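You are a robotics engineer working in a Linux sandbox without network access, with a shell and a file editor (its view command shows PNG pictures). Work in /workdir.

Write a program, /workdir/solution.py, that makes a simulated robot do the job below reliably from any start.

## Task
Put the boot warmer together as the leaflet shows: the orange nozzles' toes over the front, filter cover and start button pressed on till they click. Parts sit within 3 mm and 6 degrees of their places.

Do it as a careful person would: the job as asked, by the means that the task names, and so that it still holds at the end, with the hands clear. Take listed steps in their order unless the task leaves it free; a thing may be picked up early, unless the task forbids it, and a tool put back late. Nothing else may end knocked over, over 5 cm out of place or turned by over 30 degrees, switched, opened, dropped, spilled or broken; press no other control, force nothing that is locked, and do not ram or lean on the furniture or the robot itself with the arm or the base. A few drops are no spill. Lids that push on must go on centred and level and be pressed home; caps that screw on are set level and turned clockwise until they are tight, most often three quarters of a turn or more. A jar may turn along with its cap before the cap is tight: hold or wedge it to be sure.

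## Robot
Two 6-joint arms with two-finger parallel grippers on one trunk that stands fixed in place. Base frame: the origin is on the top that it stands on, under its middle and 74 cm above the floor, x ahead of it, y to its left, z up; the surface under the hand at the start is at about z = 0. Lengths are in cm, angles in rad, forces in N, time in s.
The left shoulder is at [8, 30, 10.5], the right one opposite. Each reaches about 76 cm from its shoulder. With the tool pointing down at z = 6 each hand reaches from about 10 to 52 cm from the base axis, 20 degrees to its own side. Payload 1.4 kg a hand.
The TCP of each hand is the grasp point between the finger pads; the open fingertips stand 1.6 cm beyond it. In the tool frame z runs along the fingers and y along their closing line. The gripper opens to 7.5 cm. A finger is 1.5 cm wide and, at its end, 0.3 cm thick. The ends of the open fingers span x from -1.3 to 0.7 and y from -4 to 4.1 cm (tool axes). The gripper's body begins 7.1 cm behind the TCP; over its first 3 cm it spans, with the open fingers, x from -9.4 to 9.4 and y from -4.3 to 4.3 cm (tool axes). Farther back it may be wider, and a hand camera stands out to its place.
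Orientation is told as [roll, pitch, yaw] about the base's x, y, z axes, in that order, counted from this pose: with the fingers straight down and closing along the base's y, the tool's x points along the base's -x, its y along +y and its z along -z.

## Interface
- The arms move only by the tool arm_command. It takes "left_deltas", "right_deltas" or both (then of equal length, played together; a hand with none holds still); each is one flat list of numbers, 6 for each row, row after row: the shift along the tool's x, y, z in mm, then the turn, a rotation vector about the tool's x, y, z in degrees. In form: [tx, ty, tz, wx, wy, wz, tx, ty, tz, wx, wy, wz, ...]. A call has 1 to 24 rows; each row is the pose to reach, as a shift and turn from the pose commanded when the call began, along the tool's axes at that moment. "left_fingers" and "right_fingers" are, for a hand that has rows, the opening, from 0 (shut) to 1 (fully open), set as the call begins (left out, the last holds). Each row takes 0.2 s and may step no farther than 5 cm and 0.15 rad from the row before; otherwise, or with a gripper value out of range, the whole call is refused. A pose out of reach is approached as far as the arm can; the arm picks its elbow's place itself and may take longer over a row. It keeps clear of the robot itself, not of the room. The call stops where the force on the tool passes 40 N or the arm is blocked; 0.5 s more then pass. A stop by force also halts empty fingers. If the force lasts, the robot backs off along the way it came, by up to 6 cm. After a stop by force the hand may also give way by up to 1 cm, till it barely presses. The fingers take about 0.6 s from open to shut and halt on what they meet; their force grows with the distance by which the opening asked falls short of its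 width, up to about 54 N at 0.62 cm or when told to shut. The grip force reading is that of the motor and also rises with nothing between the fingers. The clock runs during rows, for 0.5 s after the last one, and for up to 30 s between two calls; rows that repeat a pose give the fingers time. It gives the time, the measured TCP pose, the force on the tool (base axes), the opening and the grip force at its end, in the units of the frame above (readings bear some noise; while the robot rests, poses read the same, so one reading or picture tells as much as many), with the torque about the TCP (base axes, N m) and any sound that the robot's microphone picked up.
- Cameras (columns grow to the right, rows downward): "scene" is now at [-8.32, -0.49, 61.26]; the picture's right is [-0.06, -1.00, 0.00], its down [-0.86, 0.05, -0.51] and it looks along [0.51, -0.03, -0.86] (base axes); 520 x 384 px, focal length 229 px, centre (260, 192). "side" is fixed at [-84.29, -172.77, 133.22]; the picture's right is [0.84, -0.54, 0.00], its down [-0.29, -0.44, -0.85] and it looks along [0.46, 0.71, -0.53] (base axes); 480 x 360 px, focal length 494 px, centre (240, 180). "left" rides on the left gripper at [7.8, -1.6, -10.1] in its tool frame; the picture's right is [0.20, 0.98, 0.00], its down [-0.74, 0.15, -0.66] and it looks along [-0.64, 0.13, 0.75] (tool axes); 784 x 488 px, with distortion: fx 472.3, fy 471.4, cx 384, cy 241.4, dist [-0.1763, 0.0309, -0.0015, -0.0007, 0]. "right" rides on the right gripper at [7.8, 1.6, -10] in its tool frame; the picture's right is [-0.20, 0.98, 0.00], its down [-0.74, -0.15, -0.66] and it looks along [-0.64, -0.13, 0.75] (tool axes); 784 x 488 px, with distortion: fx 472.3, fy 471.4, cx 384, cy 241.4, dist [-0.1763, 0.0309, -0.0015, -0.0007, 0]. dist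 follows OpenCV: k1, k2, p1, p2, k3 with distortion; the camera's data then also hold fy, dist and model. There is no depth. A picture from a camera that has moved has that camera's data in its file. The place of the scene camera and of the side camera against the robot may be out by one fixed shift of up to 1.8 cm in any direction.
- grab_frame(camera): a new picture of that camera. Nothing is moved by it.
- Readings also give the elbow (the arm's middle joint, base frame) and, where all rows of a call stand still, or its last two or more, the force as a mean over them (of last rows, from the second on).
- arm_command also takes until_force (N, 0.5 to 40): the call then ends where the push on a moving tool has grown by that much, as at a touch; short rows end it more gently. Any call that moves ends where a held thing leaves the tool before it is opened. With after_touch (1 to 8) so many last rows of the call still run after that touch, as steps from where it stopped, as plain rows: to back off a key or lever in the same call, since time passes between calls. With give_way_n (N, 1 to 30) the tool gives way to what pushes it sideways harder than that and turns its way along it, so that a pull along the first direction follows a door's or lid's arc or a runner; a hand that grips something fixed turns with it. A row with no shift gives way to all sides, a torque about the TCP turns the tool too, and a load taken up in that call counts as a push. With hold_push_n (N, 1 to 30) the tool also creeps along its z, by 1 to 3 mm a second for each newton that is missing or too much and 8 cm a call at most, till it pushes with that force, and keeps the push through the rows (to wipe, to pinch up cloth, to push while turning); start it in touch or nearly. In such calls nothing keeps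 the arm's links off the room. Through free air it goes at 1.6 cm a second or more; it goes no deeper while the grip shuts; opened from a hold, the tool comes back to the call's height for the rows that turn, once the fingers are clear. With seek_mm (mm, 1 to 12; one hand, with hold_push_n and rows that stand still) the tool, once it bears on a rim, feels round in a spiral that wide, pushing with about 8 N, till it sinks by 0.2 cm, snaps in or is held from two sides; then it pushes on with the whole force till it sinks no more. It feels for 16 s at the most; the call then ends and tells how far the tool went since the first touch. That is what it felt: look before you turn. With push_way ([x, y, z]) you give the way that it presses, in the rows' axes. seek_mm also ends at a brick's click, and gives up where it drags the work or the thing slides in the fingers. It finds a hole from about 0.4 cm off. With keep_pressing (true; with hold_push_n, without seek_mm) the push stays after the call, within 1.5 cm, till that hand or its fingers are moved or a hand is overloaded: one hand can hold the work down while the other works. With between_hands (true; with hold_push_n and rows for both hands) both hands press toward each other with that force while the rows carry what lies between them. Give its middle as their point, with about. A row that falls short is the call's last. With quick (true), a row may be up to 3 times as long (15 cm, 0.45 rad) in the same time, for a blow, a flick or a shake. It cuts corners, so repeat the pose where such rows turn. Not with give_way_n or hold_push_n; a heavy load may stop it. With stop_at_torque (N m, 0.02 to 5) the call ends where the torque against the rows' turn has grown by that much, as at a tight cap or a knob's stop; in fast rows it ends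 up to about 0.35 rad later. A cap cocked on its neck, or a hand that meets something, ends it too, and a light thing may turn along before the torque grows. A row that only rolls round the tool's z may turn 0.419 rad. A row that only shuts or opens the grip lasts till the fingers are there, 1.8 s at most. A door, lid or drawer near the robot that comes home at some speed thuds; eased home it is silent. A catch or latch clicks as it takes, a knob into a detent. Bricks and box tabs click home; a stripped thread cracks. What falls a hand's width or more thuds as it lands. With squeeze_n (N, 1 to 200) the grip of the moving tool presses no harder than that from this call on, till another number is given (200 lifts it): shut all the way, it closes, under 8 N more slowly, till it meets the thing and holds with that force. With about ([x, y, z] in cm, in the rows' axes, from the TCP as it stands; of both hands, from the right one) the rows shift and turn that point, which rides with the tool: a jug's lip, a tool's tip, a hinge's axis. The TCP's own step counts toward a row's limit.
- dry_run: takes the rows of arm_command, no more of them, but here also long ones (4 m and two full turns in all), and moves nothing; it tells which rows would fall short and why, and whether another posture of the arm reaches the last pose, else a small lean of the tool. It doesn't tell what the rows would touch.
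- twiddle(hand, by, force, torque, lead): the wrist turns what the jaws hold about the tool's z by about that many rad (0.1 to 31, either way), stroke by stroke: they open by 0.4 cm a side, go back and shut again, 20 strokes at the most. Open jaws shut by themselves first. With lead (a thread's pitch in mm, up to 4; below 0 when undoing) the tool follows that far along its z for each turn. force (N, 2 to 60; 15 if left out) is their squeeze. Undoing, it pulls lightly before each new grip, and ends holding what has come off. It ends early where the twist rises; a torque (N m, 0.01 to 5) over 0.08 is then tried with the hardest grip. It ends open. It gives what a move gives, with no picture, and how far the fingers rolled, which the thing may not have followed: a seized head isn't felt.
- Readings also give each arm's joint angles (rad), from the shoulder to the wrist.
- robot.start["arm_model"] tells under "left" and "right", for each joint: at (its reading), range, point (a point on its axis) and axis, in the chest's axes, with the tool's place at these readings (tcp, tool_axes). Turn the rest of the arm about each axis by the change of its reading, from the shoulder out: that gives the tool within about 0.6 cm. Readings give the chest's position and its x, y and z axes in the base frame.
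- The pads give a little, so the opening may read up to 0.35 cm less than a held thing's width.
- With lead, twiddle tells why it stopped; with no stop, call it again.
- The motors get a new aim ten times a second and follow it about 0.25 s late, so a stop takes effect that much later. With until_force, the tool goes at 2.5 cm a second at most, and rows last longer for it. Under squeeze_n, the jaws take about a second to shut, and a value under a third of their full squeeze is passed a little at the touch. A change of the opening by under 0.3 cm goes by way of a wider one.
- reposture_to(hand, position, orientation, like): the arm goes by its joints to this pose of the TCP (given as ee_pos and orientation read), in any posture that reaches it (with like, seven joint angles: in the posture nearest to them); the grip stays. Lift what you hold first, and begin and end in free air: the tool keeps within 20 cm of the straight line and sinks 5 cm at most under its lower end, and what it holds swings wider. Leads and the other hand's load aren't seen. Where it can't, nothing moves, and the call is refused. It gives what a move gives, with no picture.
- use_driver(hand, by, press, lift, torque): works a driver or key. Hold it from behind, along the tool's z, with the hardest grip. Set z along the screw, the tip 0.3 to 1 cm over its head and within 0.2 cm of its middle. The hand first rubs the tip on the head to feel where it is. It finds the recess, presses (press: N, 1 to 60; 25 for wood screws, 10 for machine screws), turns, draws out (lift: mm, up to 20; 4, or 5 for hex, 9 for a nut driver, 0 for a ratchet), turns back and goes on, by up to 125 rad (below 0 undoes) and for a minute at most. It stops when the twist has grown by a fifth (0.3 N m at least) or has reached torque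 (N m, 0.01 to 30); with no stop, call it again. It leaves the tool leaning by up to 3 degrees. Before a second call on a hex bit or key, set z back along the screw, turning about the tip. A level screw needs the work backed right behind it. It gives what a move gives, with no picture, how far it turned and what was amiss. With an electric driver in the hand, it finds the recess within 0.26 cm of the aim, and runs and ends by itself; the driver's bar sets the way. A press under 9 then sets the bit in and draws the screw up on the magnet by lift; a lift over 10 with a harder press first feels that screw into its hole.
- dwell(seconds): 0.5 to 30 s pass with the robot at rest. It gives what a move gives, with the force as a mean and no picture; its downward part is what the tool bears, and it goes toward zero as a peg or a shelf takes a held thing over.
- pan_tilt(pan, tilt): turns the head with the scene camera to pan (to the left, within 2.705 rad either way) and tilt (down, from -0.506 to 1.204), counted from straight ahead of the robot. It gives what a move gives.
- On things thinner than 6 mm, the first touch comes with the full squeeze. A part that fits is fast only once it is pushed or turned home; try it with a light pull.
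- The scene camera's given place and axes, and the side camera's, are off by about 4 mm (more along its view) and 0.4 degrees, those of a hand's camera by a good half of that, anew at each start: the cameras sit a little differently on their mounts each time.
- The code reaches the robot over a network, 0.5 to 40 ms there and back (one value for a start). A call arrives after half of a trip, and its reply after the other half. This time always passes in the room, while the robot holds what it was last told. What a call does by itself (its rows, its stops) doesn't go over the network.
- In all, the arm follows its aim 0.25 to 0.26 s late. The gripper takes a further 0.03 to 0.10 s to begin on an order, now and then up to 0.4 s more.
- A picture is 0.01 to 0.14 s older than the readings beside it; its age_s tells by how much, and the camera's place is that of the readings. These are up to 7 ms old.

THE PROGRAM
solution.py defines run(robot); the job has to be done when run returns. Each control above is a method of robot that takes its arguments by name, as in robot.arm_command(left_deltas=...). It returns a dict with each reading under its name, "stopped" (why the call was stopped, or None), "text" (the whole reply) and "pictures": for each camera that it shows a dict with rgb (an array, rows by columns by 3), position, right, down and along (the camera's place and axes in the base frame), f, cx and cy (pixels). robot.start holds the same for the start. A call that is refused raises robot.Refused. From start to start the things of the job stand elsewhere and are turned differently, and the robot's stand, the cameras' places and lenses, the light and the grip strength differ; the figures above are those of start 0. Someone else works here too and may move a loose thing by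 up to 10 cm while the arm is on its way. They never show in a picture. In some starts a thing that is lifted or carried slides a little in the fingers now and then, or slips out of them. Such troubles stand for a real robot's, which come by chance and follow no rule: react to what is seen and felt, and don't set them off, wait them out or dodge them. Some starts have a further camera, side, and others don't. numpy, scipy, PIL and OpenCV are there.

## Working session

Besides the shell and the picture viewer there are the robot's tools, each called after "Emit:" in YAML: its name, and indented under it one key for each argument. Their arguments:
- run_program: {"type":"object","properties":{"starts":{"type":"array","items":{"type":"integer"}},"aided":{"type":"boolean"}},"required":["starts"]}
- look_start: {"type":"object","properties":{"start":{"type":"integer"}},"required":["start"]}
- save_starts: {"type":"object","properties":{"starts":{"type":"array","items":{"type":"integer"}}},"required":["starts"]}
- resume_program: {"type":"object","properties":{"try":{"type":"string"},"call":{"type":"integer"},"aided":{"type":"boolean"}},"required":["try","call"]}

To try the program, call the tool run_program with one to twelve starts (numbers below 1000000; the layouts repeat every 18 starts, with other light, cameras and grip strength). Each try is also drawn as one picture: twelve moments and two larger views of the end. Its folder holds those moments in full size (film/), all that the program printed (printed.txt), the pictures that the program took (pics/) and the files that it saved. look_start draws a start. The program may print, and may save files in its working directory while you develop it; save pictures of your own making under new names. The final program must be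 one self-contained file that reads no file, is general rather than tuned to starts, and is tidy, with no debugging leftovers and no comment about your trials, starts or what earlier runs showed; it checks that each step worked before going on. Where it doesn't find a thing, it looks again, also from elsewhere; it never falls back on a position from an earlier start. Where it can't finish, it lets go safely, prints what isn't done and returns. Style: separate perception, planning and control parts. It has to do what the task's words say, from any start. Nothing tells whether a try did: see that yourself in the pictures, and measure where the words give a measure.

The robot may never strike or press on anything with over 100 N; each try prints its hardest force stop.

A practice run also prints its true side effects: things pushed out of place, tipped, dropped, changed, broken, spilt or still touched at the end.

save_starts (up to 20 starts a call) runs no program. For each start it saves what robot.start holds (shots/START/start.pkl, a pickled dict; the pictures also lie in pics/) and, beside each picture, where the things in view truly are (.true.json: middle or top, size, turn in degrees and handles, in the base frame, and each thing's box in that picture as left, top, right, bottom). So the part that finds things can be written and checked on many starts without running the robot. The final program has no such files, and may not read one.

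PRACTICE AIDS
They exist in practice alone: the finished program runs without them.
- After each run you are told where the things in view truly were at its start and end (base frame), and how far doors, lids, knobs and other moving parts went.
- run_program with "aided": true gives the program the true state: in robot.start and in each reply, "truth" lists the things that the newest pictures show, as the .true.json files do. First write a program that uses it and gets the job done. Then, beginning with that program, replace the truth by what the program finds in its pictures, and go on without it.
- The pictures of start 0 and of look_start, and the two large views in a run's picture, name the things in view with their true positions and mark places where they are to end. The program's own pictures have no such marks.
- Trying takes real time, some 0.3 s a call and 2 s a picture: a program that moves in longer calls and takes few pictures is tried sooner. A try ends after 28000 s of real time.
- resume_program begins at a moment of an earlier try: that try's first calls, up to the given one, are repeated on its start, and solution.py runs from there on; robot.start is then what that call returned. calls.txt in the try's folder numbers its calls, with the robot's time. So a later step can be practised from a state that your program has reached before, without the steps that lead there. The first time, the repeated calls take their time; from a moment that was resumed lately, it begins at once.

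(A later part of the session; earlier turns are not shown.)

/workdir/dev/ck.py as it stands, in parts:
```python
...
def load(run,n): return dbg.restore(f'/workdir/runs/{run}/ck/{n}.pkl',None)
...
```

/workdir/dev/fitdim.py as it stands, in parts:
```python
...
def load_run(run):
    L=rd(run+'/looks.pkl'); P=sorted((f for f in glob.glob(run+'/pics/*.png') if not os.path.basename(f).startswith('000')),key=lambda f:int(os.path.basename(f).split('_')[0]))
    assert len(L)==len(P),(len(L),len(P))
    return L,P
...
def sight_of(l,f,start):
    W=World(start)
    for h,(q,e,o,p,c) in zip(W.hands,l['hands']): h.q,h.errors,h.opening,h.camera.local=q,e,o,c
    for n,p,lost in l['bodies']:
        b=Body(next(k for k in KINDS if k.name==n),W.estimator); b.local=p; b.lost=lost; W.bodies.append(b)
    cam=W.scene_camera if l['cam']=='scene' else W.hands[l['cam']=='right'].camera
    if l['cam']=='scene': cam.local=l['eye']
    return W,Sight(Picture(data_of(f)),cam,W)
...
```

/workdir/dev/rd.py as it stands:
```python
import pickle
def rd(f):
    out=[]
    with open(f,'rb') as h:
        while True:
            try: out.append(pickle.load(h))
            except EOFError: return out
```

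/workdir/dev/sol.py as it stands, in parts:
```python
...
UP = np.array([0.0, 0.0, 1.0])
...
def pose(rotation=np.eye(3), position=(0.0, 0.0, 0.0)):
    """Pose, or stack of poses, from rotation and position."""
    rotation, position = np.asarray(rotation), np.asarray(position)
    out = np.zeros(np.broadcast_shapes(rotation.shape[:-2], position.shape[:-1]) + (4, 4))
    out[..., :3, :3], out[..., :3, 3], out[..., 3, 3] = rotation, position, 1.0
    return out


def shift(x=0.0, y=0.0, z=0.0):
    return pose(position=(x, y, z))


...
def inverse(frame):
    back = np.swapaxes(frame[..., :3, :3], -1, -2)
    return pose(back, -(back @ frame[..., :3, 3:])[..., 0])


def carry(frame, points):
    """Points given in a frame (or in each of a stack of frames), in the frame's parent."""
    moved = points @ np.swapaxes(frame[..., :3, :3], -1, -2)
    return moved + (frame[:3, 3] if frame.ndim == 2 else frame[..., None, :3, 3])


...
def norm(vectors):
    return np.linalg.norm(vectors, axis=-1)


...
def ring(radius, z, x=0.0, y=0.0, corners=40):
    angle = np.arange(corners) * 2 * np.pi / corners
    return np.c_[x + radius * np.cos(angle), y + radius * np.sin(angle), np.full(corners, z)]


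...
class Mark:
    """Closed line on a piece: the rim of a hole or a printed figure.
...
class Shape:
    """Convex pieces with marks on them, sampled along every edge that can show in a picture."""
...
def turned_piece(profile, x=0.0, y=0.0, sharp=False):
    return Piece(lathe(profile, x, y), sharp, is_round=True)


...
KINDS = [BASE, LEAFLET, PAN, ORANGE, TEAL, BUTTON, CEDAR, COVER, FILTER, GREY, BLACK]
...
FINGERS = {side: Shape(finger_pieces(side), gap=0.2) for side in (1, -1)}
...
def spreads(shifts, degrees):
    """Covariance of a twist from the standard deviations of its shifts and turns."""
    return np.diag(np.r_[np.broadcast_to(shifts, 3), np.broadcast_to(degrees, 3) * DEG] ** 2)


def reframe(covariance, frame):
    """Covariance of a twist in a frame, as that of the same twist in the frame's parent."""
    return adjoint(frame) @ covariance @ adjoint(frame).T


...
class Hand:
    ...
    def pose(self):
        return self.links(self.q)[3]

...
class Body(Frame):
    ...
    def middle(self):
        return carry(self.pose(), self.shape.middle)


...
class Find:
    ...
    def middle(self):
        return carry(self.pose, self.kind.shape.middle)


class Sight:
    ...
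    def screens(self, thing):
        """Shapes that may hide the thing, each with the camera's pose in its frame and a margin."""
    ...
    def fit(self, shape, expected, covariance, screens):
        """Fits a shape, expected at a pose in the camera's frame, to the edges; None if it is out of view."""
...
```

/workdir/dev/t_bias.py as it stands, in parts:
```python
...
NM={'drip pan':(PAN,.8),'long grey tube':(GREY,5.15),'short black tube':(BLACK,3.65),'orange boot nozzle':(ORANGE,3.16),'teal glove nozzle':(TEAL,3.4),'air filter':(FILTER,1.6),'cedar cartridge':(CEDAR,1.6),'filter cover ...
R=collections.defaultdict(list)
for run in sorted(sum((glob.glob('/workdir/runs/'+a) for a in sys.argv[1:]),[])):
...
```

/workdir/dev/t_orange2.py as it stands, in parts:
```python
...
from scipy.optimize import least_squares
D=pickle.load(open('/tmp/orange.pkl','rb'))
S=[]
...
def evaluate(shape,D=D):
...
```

```bash
cd /workdir; awk '/TRANSFER air/{f=1} f{print} /SETBACK/{if(f) exit}' runs/032_start212/log.txt | grep -v " [lr] n[0-9]" | cut -c1-200 | tail -32; python3 - <<'EOF'
import cv2,numpy as np
ims=[cv2.imread(f'/workdir/runs/032_start217/ov/{n:03d}.jpg') for n in (21,25,27)]
ims=[cv2.resize(i[250:700,380:830],None,fx=1.3,fy=1.3,interpolation=cv2.INTER_CUBIC) for i in ims]
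cv2.imwrite('v/m.png',np.hstack(ims))
EOF
```

```text
TRANSFER air filter right at [ 13.1 -24.    0. ] -> slot [33.4 -4.   5.4] lean 0 tilt 10 wide 5.4 cost 1.9 real 202s
#77 LOOK 26 right base:0.89/0.2 pan:0.94/0.3 grey:0.95/0.4 cover:0.95/0.5 teal:0.89/0.2 air:0.79/1.0 | err base[ 0.11 -0.04 -0.14]t0/0.0
  pick moved 0.52 aside 0.29 back 2.5
#79 LOOK 27 right base:0.81/0.1 pan:0.88/0.1 grey:0.87/0.2 cover:0.95/0.4 air:0.83/1.0 | err base[ 0.11 -0.04 -0.14]t0/0.0
  pick moved 0.57 aside 0.39 back 0.0
#84 LOOK 28 right base:0.81/0.1 pan:0.91/0.3 grey:0.99/0.1 air:0.76/0.7 cover:0.92/0.6 | err base[ 0.11 -0.04 -0.14]t0/0.0 air[ 0.15 -0.16 -0.07]t0/0.6
#88 LOOK 29 right base:0.86/0.5 pan:0.92/0.6 air:0.78/0.6 black:0.92/0.7 orang:0.96/0.1 grey:0.92/0.1 cedar:0.93/0.1 teal:0.99/0.4 | err base[ 0.11 -0.06 -0.14]t0/0.0 air[ 0.05  0.06 -0.12]t1/0.7
#89 LOOK 30 left base:0.83/0.5 pan:0.89/0.6 orang:0.98/0.4 grey:0.90/0.8 grey:0.95/0.9 black:0.91/1.0 cover:0.80/1.0 orang:0.96/0.6 black:0.99/0.2 teal:0.98/0.5 grey:0.95/0.8 air:0.64/0.7 cedar:0.85/0
#92 LOOK 31 right base:0.85/0.5 pan:0.89/0.6 air:0.80/0.6 black:0.89/0.4 orang:0.84/0.3 cedar:0.91/0.3 grey:0.85/0.1 teal:1.00/0.3 | err base[ 0.12 -0.08 -0.14]t0/0.0 air[ 0.07 -0.04 -0.16]t0/0.2
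#93 LOOK 32 left base:0.85/0.5 pan:0.87/0.6 orang:0.97/0.4 grey:0.90/0.8 grey:0.96/0.9 black:0.92/1.0 cover:0.80/1.0 orang:0.96/0.6 black:0.96/0.3 teal:0.97/0.5 grey:0.95/0.8 air:0.95/0.6* cedar:0.86/
#99 LOOK 33 right base:0.83/0.5 pan:0.91/0.6 air:0.82/0.6 black:0.92/0.4 orang:0.98/0.1 cedar:0.93/0.3 teal:0.99/0.3 | err base[ 0.12 -0.08 -0.14]t0/0.0 air[ 0.08  0.04 -0.1 ]t4/3.7
#100 LOOK 34 left base:0.83/0.5 pan:0.89/0.6 orang:0.98/0.4 grey:0.91/0.8 grey:0.95/0.9 black:0.90/1.0 cover:0.80/1.0 orang:0.96/0.6 black:0.98/0.3 teal:0.97/0.5 grey:0.94/0.8 air:0.79/0.6 cedar:0.85/
#102 LOOK 35 right base:0.86/0.5 pan:0.89/0.6 air:0.80/0.6 black:0.93/0.5 orang:0.97/0.1 cedar:0.89/0.3 grey:0.89/0.1 teal:0.99/0.4 | err base[ 0.15 -0.08 -0.14]t0/0.1 air[ 0.12  0.05 -0.17]t1/0.8
#103 LOOK 36 left base:0.83/0.5 pan:0.89/0.6 orang:0.97/0.4 grey:0.90/0.8 grey:0.95/0.9 black:0.90/1.0 cover:0.81/1.0 orang:0.96/0.6 black:0.95/0.3 teal:0.98/0.5 grey:0.95/0.8 air:0.93/0.7* cedar:0.87
#112 LOOK 37 right base:0.84/0.5 pan:0.89/0.7 air:0.82/0.6 black:0.93/0.6 cedar:0.90/0.3 teal:0.99/0.4 | err base[ 0.15 -0.08 -0.13]t0/0.1 air[ 0.11 -0.   -0.18]t3/3.6
#113 LOOK 38 left base:0.82/0.5 pan:0.89/0.6 orang:0.96/0.4 grey:0.91/0.8 grey:0.95/0.9 black:0.90/1.0 cover:0.81/1.0 orang:0.97/0.6 black:0.96/0.3 teal:0.98/0.5 grey:0.95/0.8 air:0.80/0.6 cedar:0.87/
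#115 LOOK 39 right base:0.85/0.5 pan:0.88/0.7 air:0.83/0.6 black:0.92/0.5 orang:0.98/0.1 cedar:0.86/0.3 teal:0.99/0.4 | err base[ 0.16 -0.09 -0.13]t0/0.1 air[ 0.12  0.04 -0.14]t1/1.0
#116 LOOK 40 left base:0.84/0.5 pan:0.89/0.6 orang:0.95/0.4 grey:0.91/0.8 grey:0.94/0.9 black:0.92/1.0 cover:0.81/1.0 orang:0.97/0.6 black:0.98/0.3 teal:0.98/0.5 grey:0.93/0.8 air:0.94/0.6* cedar:0.89
#123 LOOK 41 right base:0.84/0.5 pan:0.90/0.7 air:0.84/0.6 black:0.91/0.5 cedar:0.94/0.3 teal:0.99/0.4 | err base[ 0.15 -0.08 -0.13]t0/0.1 air[ 0.09 -0.01 -0.1 ]t4/3.7
#124 LOOK 42 left base:0.82/0.5 pan:0.87/0.6 orang:0.91/0.4 grey:0.90/0.8 grey:0.95/0.9 black:0.93/1.0 cover:0.81/1.0 orang:0.93/0.6 black:0.96/0.3 teal:0.98/0.5 grey:0.92/0.8 air:0.77/0.6 cedar:0.89/
#126 LOOK 43 right base:0.86/0.5 pan:0.87/0.7 air:0.82/0.6 black:0.93/0.5 orang:0.99/0.1 cedar:0.94/0.3 teal:1.00/0.4 | err base[ 0.16 -0.08 -0.13]t0/0.1 air[ 0.13 -0.01 -0.22]t1/0.8
#127 LOOK 44 left base:0.82/0.5 pan:0.87/0.6 orang:0.95/0.4 grey:0.92/0.8 grey:0.94/0.9 black:0.92/1.0 cover:0.81/1.0 orang:0.96/0.6 black:0.98/0.3 teal:0.98/0.5 grey:0.95/0.8 air:0.95/0.6* cedar:0.91
#135 LOOK 45 right base:0.86/0.5 [ALIAS pan 0.86/0.7>0.83/0.6] pan:0.86/0.7 air:0.85/0.6 black:0.94/0.6 cedar:0.90/0.3 teal:1.00/0.4 | err base[ 0.15 -0.08 -0.13]t0/0.1 air[ 0.1   0.02 -0.14]t3/3.5
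#136 LOOK 46 left base:0.83/0.5 pan:0.88/0.6 orang:0.96/0.4 grey:0.92/0.8 grey:0.94/0.9 black:0.93/1.0 cover:0.81/1.0 orang:0.93/0.6 black:0.96/0.3 teal:0.96/0.5 grey:0.92/0.8 air:0.79/0.6 cedar:0.88/
#138 LOOK 47 right base:0.85/0.5 pan:0.88/0.6 air:0.84/0.6 black:0.91/0.4 orang:0.97/0.1 cedar:0.95/0.3 teal:0.99/0.4 | err base[ 0.16 -0.08 -0.13]t0/0.1 air[ 0.06 -0.01 -0.11]t0/0.2
#139 LOOK 48 left base:0.82/0.5 pan:0.87/0.6 orang:0.96/0.4 grey:0.90/0.8 grey:0.94/0.9 black:0.93/1.0 cover:0.81/1.0 orang:0.96/0.6 black:0.98/0.3 teal:0.97/0.5 grey:0.94/0.8 air:0.96/0.6* cedar:0.84
#146 LOOK 49 right base:0.83/0.5 pan:0.89/0.6 air:0.85/0.6 black:0.92/0.5 cedar:0.91/0.3 teal:1.00/0.4 | err base[ 0.17 -0.08 -0.13]t0/0.1 air[ 0.13 -0.03 -0.17]t3/2.8
#147 LOOK 50 left base:0.83/0.5 pan:0.87/0.6 orang:0.96/0.4 grey:0.90/0.8 grey:0.94/0.9 black:0.92/1.0 cover:0.81/1.0 orang:0.96/0.6 black:0.98/0.3 teal:0.97/0.5 grey:0.92/0.8 air:0.80/0.6 cedar:0.84/
#149 LOOK 51 right base:0.85/0.5 pan:0.88/0.7 air:0.84/0.6 black:0.94/0.6 cedar:0.95/0.3 teal:1.00/0.4 | err base[ 0.18 -0.08 -0.13]t0/0.1 air[ 0.15  0.03 -0.17]t0/0.6
#150 LOOK 52 left base:0.82/0.5 pan:0.90/0.6 orang:0.96/0.4 grey:0.92/0.8 grey:0.94/0.9 black:0.91/1.0 cover:0.81/1.0 orang:0.95/0.6 black:0.92/0.3 teal:0.97/0.5 grey:0.92/0.8 air:0.72/0.7 cedar:0.94/
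SETBACK the air filter does not go in
```

View /workdir/v/m.png

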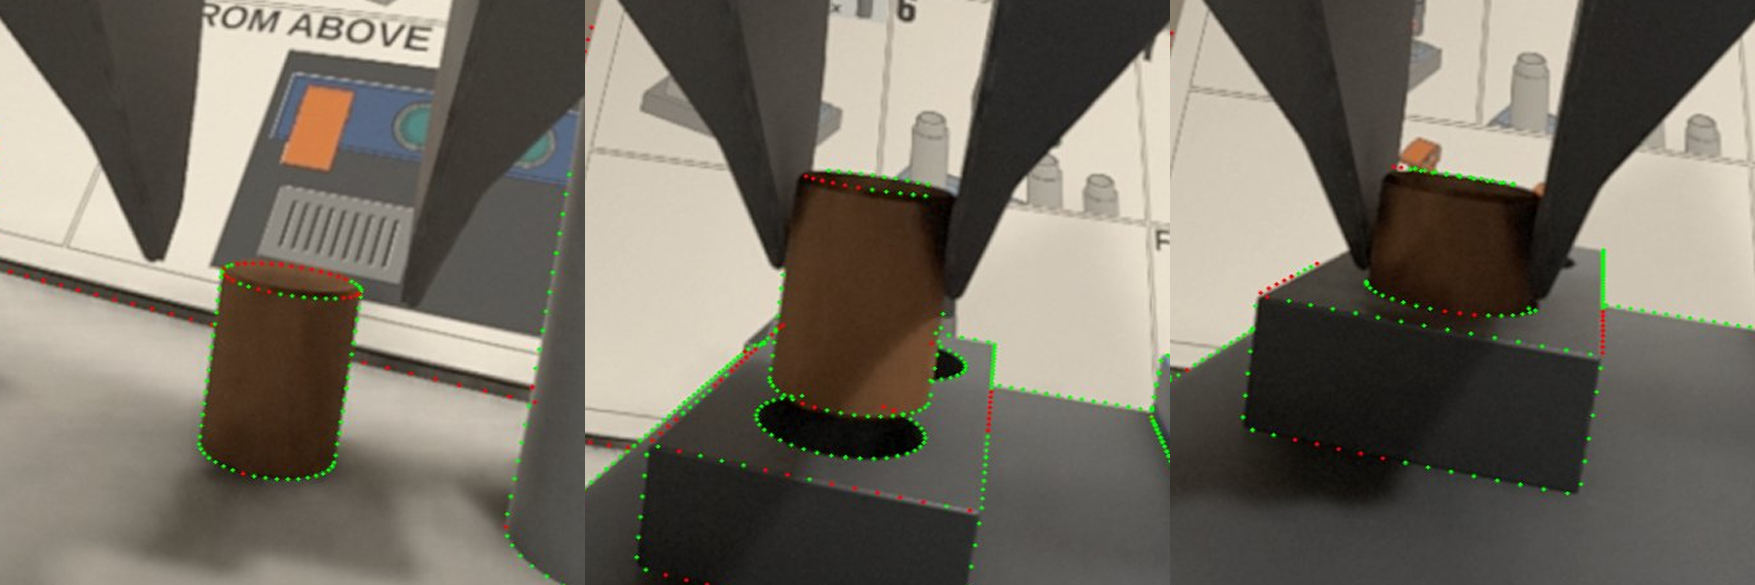

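```bash
cd /workdir/dev; cat > t_collect.py <<'EOF'
"""collect close views of a kind: t_collect.py KIND truthword runs -> /tmp/KIND.pkl"""
from fitdim import *
import gc
dbg.LOG[0]=open('/dev/null','w')
start=pickle.load(open('/workdir/shots/0/start.pkl','rb'))
K=vars(sol)[sys.argv[1]]; word=sys.argv[2]
out=[]; rng=np.random.default_rng(0)
runs=sorted(sum((glob.glob('/workdir/runs/'+a) for a in sys.argv[3:]),[]))
for run in runs:
    try: L,Pp=load_run(run)
    except Exception as e: continue
    c=[]
    for l,f in zip(L,Pp):
        if l['cam']=='scene' or not l['truth']: continue
        for i,(n,p,lost) in enumerate(l['bodies']):
            if n!=K.name or lost: continue
            mid=carry(p,K.shape.middle); d=norm(mid-l['eye'][:3,3])
            ok=any(word in t['name'] and norm(mid-t['centre'])<1.3 for t in l['truth'])
            v=carry(inverse(l['eye']),mid)
            if d<(28 if any(norm(h[3][:3,3]-mid)<3 for h in l['hands']) else 21) and ok and v[2]>0 and abs(v[0]/v[2])<0.7 and abs(v[1]/v[2])<0.45: c.append((l,f,i,d))
    for k in rng.permutation(len(c))[:140//len(runs)]:
        l,f,i,d=c[k]; W,s=sight_of(l,f,start); b=W.bodies[i]; b.lost=False
        for h in W.hands:
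            if norm(h.pose()[:3,3]-b.middle())<2.8 and h.opening<K.grips[0].width+0.2: h.held=b
        P0=inverse(s.camera.pose())@b.pose(); sc=s.screens(b)
        m=s.fit(b.shape,P0,reframe(spreads(0.15,1.5),shift(*b.shape.middle)),sc)
        if m and m.shown>0.45 and m.support>0.6:
            pic=s.picture; pic.edge_maps={}; pic.rgb=None; pic.smooth=pic.smooth.astype(np.float16)
            sc=[(NAME,e,mg) for sh,e,mg in sc for NAME in [next((k.name for k in KINDS if k.shape is sh),None) or next(k for k in FINGERS if FINGERS[k] is sh)]]
            out.append(dict(run=run,n=l['n'],d=d,pic=pic,depth=s.robot_depth.astype(np.float16),screens=sc,pose=m.pose,sup=m.support,eye=l['eye']))
        gc.collect()
print(K.name,len(out),np.mean([o['sup'] for o in out]))
pickle.dump(out,open(f'/tmp/{sys.argv[1]}.pkl','wb'))
EOF
sed -e "s#pickle.load(open('/tmp/orange.pkl','rb'))#pickle.load(open('/tmp/'+os.environ['KIND']+'.pkl','rb'))#" t_orange2.py | sed '/^SIDE0/,$d' > t_refit.py; cat >> t_refit.py <<'EOF'
def descend(make,x,steps=(0.08,0.04,0.02),scale=None):
    x=np.array(x,float); scale=np.ones(len(x)) if scale is None else scale
    def f(x):
        R=evaluate(make(*x)); return R[:,1].mean(),R
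    best,R=f(x); print('start',round(best,4),R[:,0].mean().round(3),flush=True)
    for step in steps:
        for i in range(len(x)):
            for sgn in (1,-1):
                better=False
                while True:
                    y=x.copy(); y[i]+=sgn*step*scale[i]; v,r=f(y)
                    if v<best-0.0005: best,x,R,better=v,y,r,True
                    else: break
                if better: break
        print(step,round(best,4),R[:,0].mean().round(3),np.percentile(R[:,0],[0,5,25]),x.round(3).tolist(),flush=True)
    return x
EOF
rm /tmp/orange.pkl; (python3 t_collect.py CEDAR cedar '032_*' '031_*' & python3 t_collect.py FILTER 'air filter' '032_*' '031_*'; wait)
cat > /tmp/t6.py <<'EOF'
from t_refit import *
K=vars(sol)[os.environ['KIND']]; r0={'CEDAR':1.2,'FILTER':1.6}[os.environ['KIND']]
R=evaluate(K.shape); print('old',R[:,:2].mean(0),np.percentile(R[:,0],[0,5,25]))
def make(r,cb,ct,h,mr,mz):
    cb=max(cb,0.001); ct=max(ct,0.001)
    return Shape([turned_piece([(r-cb,0),(r,cb),(r,h-ct),(r-ct,h)])],[Mark(ring(r-mr,h-mz),UP,shade=0)],gap=0.2)
descend(make,[r0,0.08,0.08,3.2,0.05,0.05],steps=(0.06,0.03,0.015),scale=[0.5,1,1,1,1,1])
EOF
(KIND=CEDAR PYTHONPATH=.:$PYTHONPATH python3 /tmp/t6.py > /tmp/o1 & KIND=FILTER PYTHONPATH=.:$PYTHONPATH python3 /tmp/t6.py > /tmp/o2; wait); cat /tmp/o1 /tmp/o2
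```

```text
air filter 74 0.8380383990021845
cedar cartridge 71 0.9502576274528597
old [0.951 0.225] [0.854 0.871 0.941]
start 0.356 0.911
0.06 0.3264 0.923 [0.701 0.835 0.901] [1.2, 0.08, 0.14, 3.2, 0.05, 0.05]
0.03 0.2341 0.948 [0.851 0.892 0.928] [1.215, 0.05, 0.11, 3.17, 0.02, 0.05]
0.015 0.212 0.952 [0.867 0.884 0.932] [1.2, 0.065, 0.095, 3.185, 0.02, 0.05]
old [0.838 0.61 ] [0.664 0.728 0.805]
start 0.7232 0.805
0.06 0.5463 0.851 [0.692 0.762 0.821] [1.6, 0.08, 0.14, 3.14, 0.05, 0.05]
0.03 0.535 0.854 [0.705 0.763 0.822] [1.6, 0.05, 0.14, 3.14, 0.05, 0.05]
0.015 0.5238 0.859 [0.702 0.774 0.827] [1.6, 0.035, 0.125, 3.125, 0.035, 0.05]
```

```bash
cd /workdir/dev; python3 t_bias.py '032_*' '031_*' '02[5-9]_*' > /tmp/o1 & 
sed -e "s/^R=collections/for K_,r,h in ((CEDAR,1.2,3.185),(FILTER,1.6,3.15)): K_.shape=Shape([turned_piece([(r-0.05,0),(r,0.05),(r,h-0.11),(r-0.11,h)])],[Mark(ring(r-0.03,h-0.05),UP,shade=0)],gap=0.2)\nR=collections/" t_bias.py > /tmp/t7.py; PYTHONPATH=.:$PYTHONPATH python3 /tmp/t7.py '032_*' '031_*' '02[5-9]_*' > /tmp/o2; wait; cat /tmp/o1; grep "air\|cedar" /tmp/o2
```

```text
drip pan         70 ray,fwd,side,z,support [-0.017 -0.001  0.026 -0.     0.934] [0.11 0.09 0.05 0.08 0.07]
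cedar cartridge  45 ray,fwd,side,z,support [-0.05  -0.03  -0.     0.091  0.945] [0.18 0.18 0.05 0.09 0.07]
filter cover     71 ray,fwd,side,z,support [ 0.033  0.038 -0.032 -0.008  0.852] [0.05 0.05 0.06 0.03 0.02]
start button     69 ray,fwd,side,z,support [-0.021 -0.011 -0.    -0.002  0.984] [0.08 0.07 0.04 0.06 0.04]
grey tube        105 ray,fwd,side,z,support [-0.048 -0.043 -0.002  0.026  0.873] [0.05 0.05 0.05 0.04 0.03]
teal nozzle      105 ray,fwd,side,z,support [-0.034 -0.026  0.007  0.032  0.864] [0.05 0.05 0.06 0.04 0.04]
black tube       105 ray,fwd,side,z,support [-0.101 -0.099 -0.002  0.029  0.793] [0.09 0.09 0.06 0.05 0.08]
orange nozzle    103 ray,fwd,side,z,support [-0.017 -0.028 -0.013 -0.031  0.9  ] [0.12 0.12 0.09 0.06 0.07]
air filter       33 ray,fwd,side,z,support [-0.037  0.019  0.003  0.087  0.842] [0.11 0.08 0.04 0.11 0.05]
cedar cartridge  45 ray,fwd,side,z,support [0.001 0.017 0.008 0.031 0.961] [0.14 0.11 0.04 0.1  0.06]
air filter       33 ray,fwd,side,z,support [ 0.043  0.046  0.003 -0.011  0.869] [0.13 0.12 0.04 0.17 0.08]
```

```bash
cd /workdir && ls dev runs | head -120 && wc -l src/*
```

```text
dev:
__pycache__
ba0.py
ba1.pkl
ba1.py
ba2.py
ba2_1.0.pkl
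ba2_1.6.pkl
ba2_2.2.pkl
c0.pkl
c1.pkl
cal0.py
cal1.py
cams0.pkl
cand.pkl
cand_030.py
ck.py
col.py
dbg.py
ed.py
ex.py
fallback_017.py
faults.json.bak
fba.py
fing.py
fitdim.py
kin.py
leaf.py
lg.py
mont.py
o1.6.txt
o1.txt
o2.2.txt
p0.txt
p1.txt
rd.py
rect.py
scenecams.pkl
seg.sh
sm.py
sol.py
src_ctx6
t_a.py
t_air.py
t_alias.py
t_b.py
t_base.py
t_bias.py
t_btn.py
t_cand.py
t_col.py
t_collect.py
t_conf.py
t_crop.py
t_det.py
t_dim.py
t_fall.py
t_fing.py
t_hd.py
t_ins.py
t_lag.py
t_moved.py
t_moves.py
t_off.py
t_onb.py
t_orange.py
t_orange2.py
t_p10.py
t_p2.py
t_p3.py
t_p8.py
t_p9.py
t_plan.py
t_refit.py
t_rob.py
t_room.py
t_sec.py
t_slip.py
t_sup.py
t_var.py
t_x.py
t_y.py
unused.py
v1.txt
v2.txt
vd.py
vis.py
ws.py

runs:
002_start7
003_start7
004_start7
005_start7
006_start7
007_start7
008_start12
009_start12
010_start12
011_start12
012_start19
012_start30
013_start100
013_start101
013_start103
013_start104
014_start7
015_start100
015_start104
015_start116
015_start124
016_start124
016_start126
016_start128
016_start129
016_start130
016_start131
017_start132
017_start133
018_start127
   164 src/10_geometry.py
   402 src/20_models.py
   921 src/30_perception.py
   458 src/40_planning.py
   163 src/50_control.py
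   421 src/60_job.py
  2529 total
```

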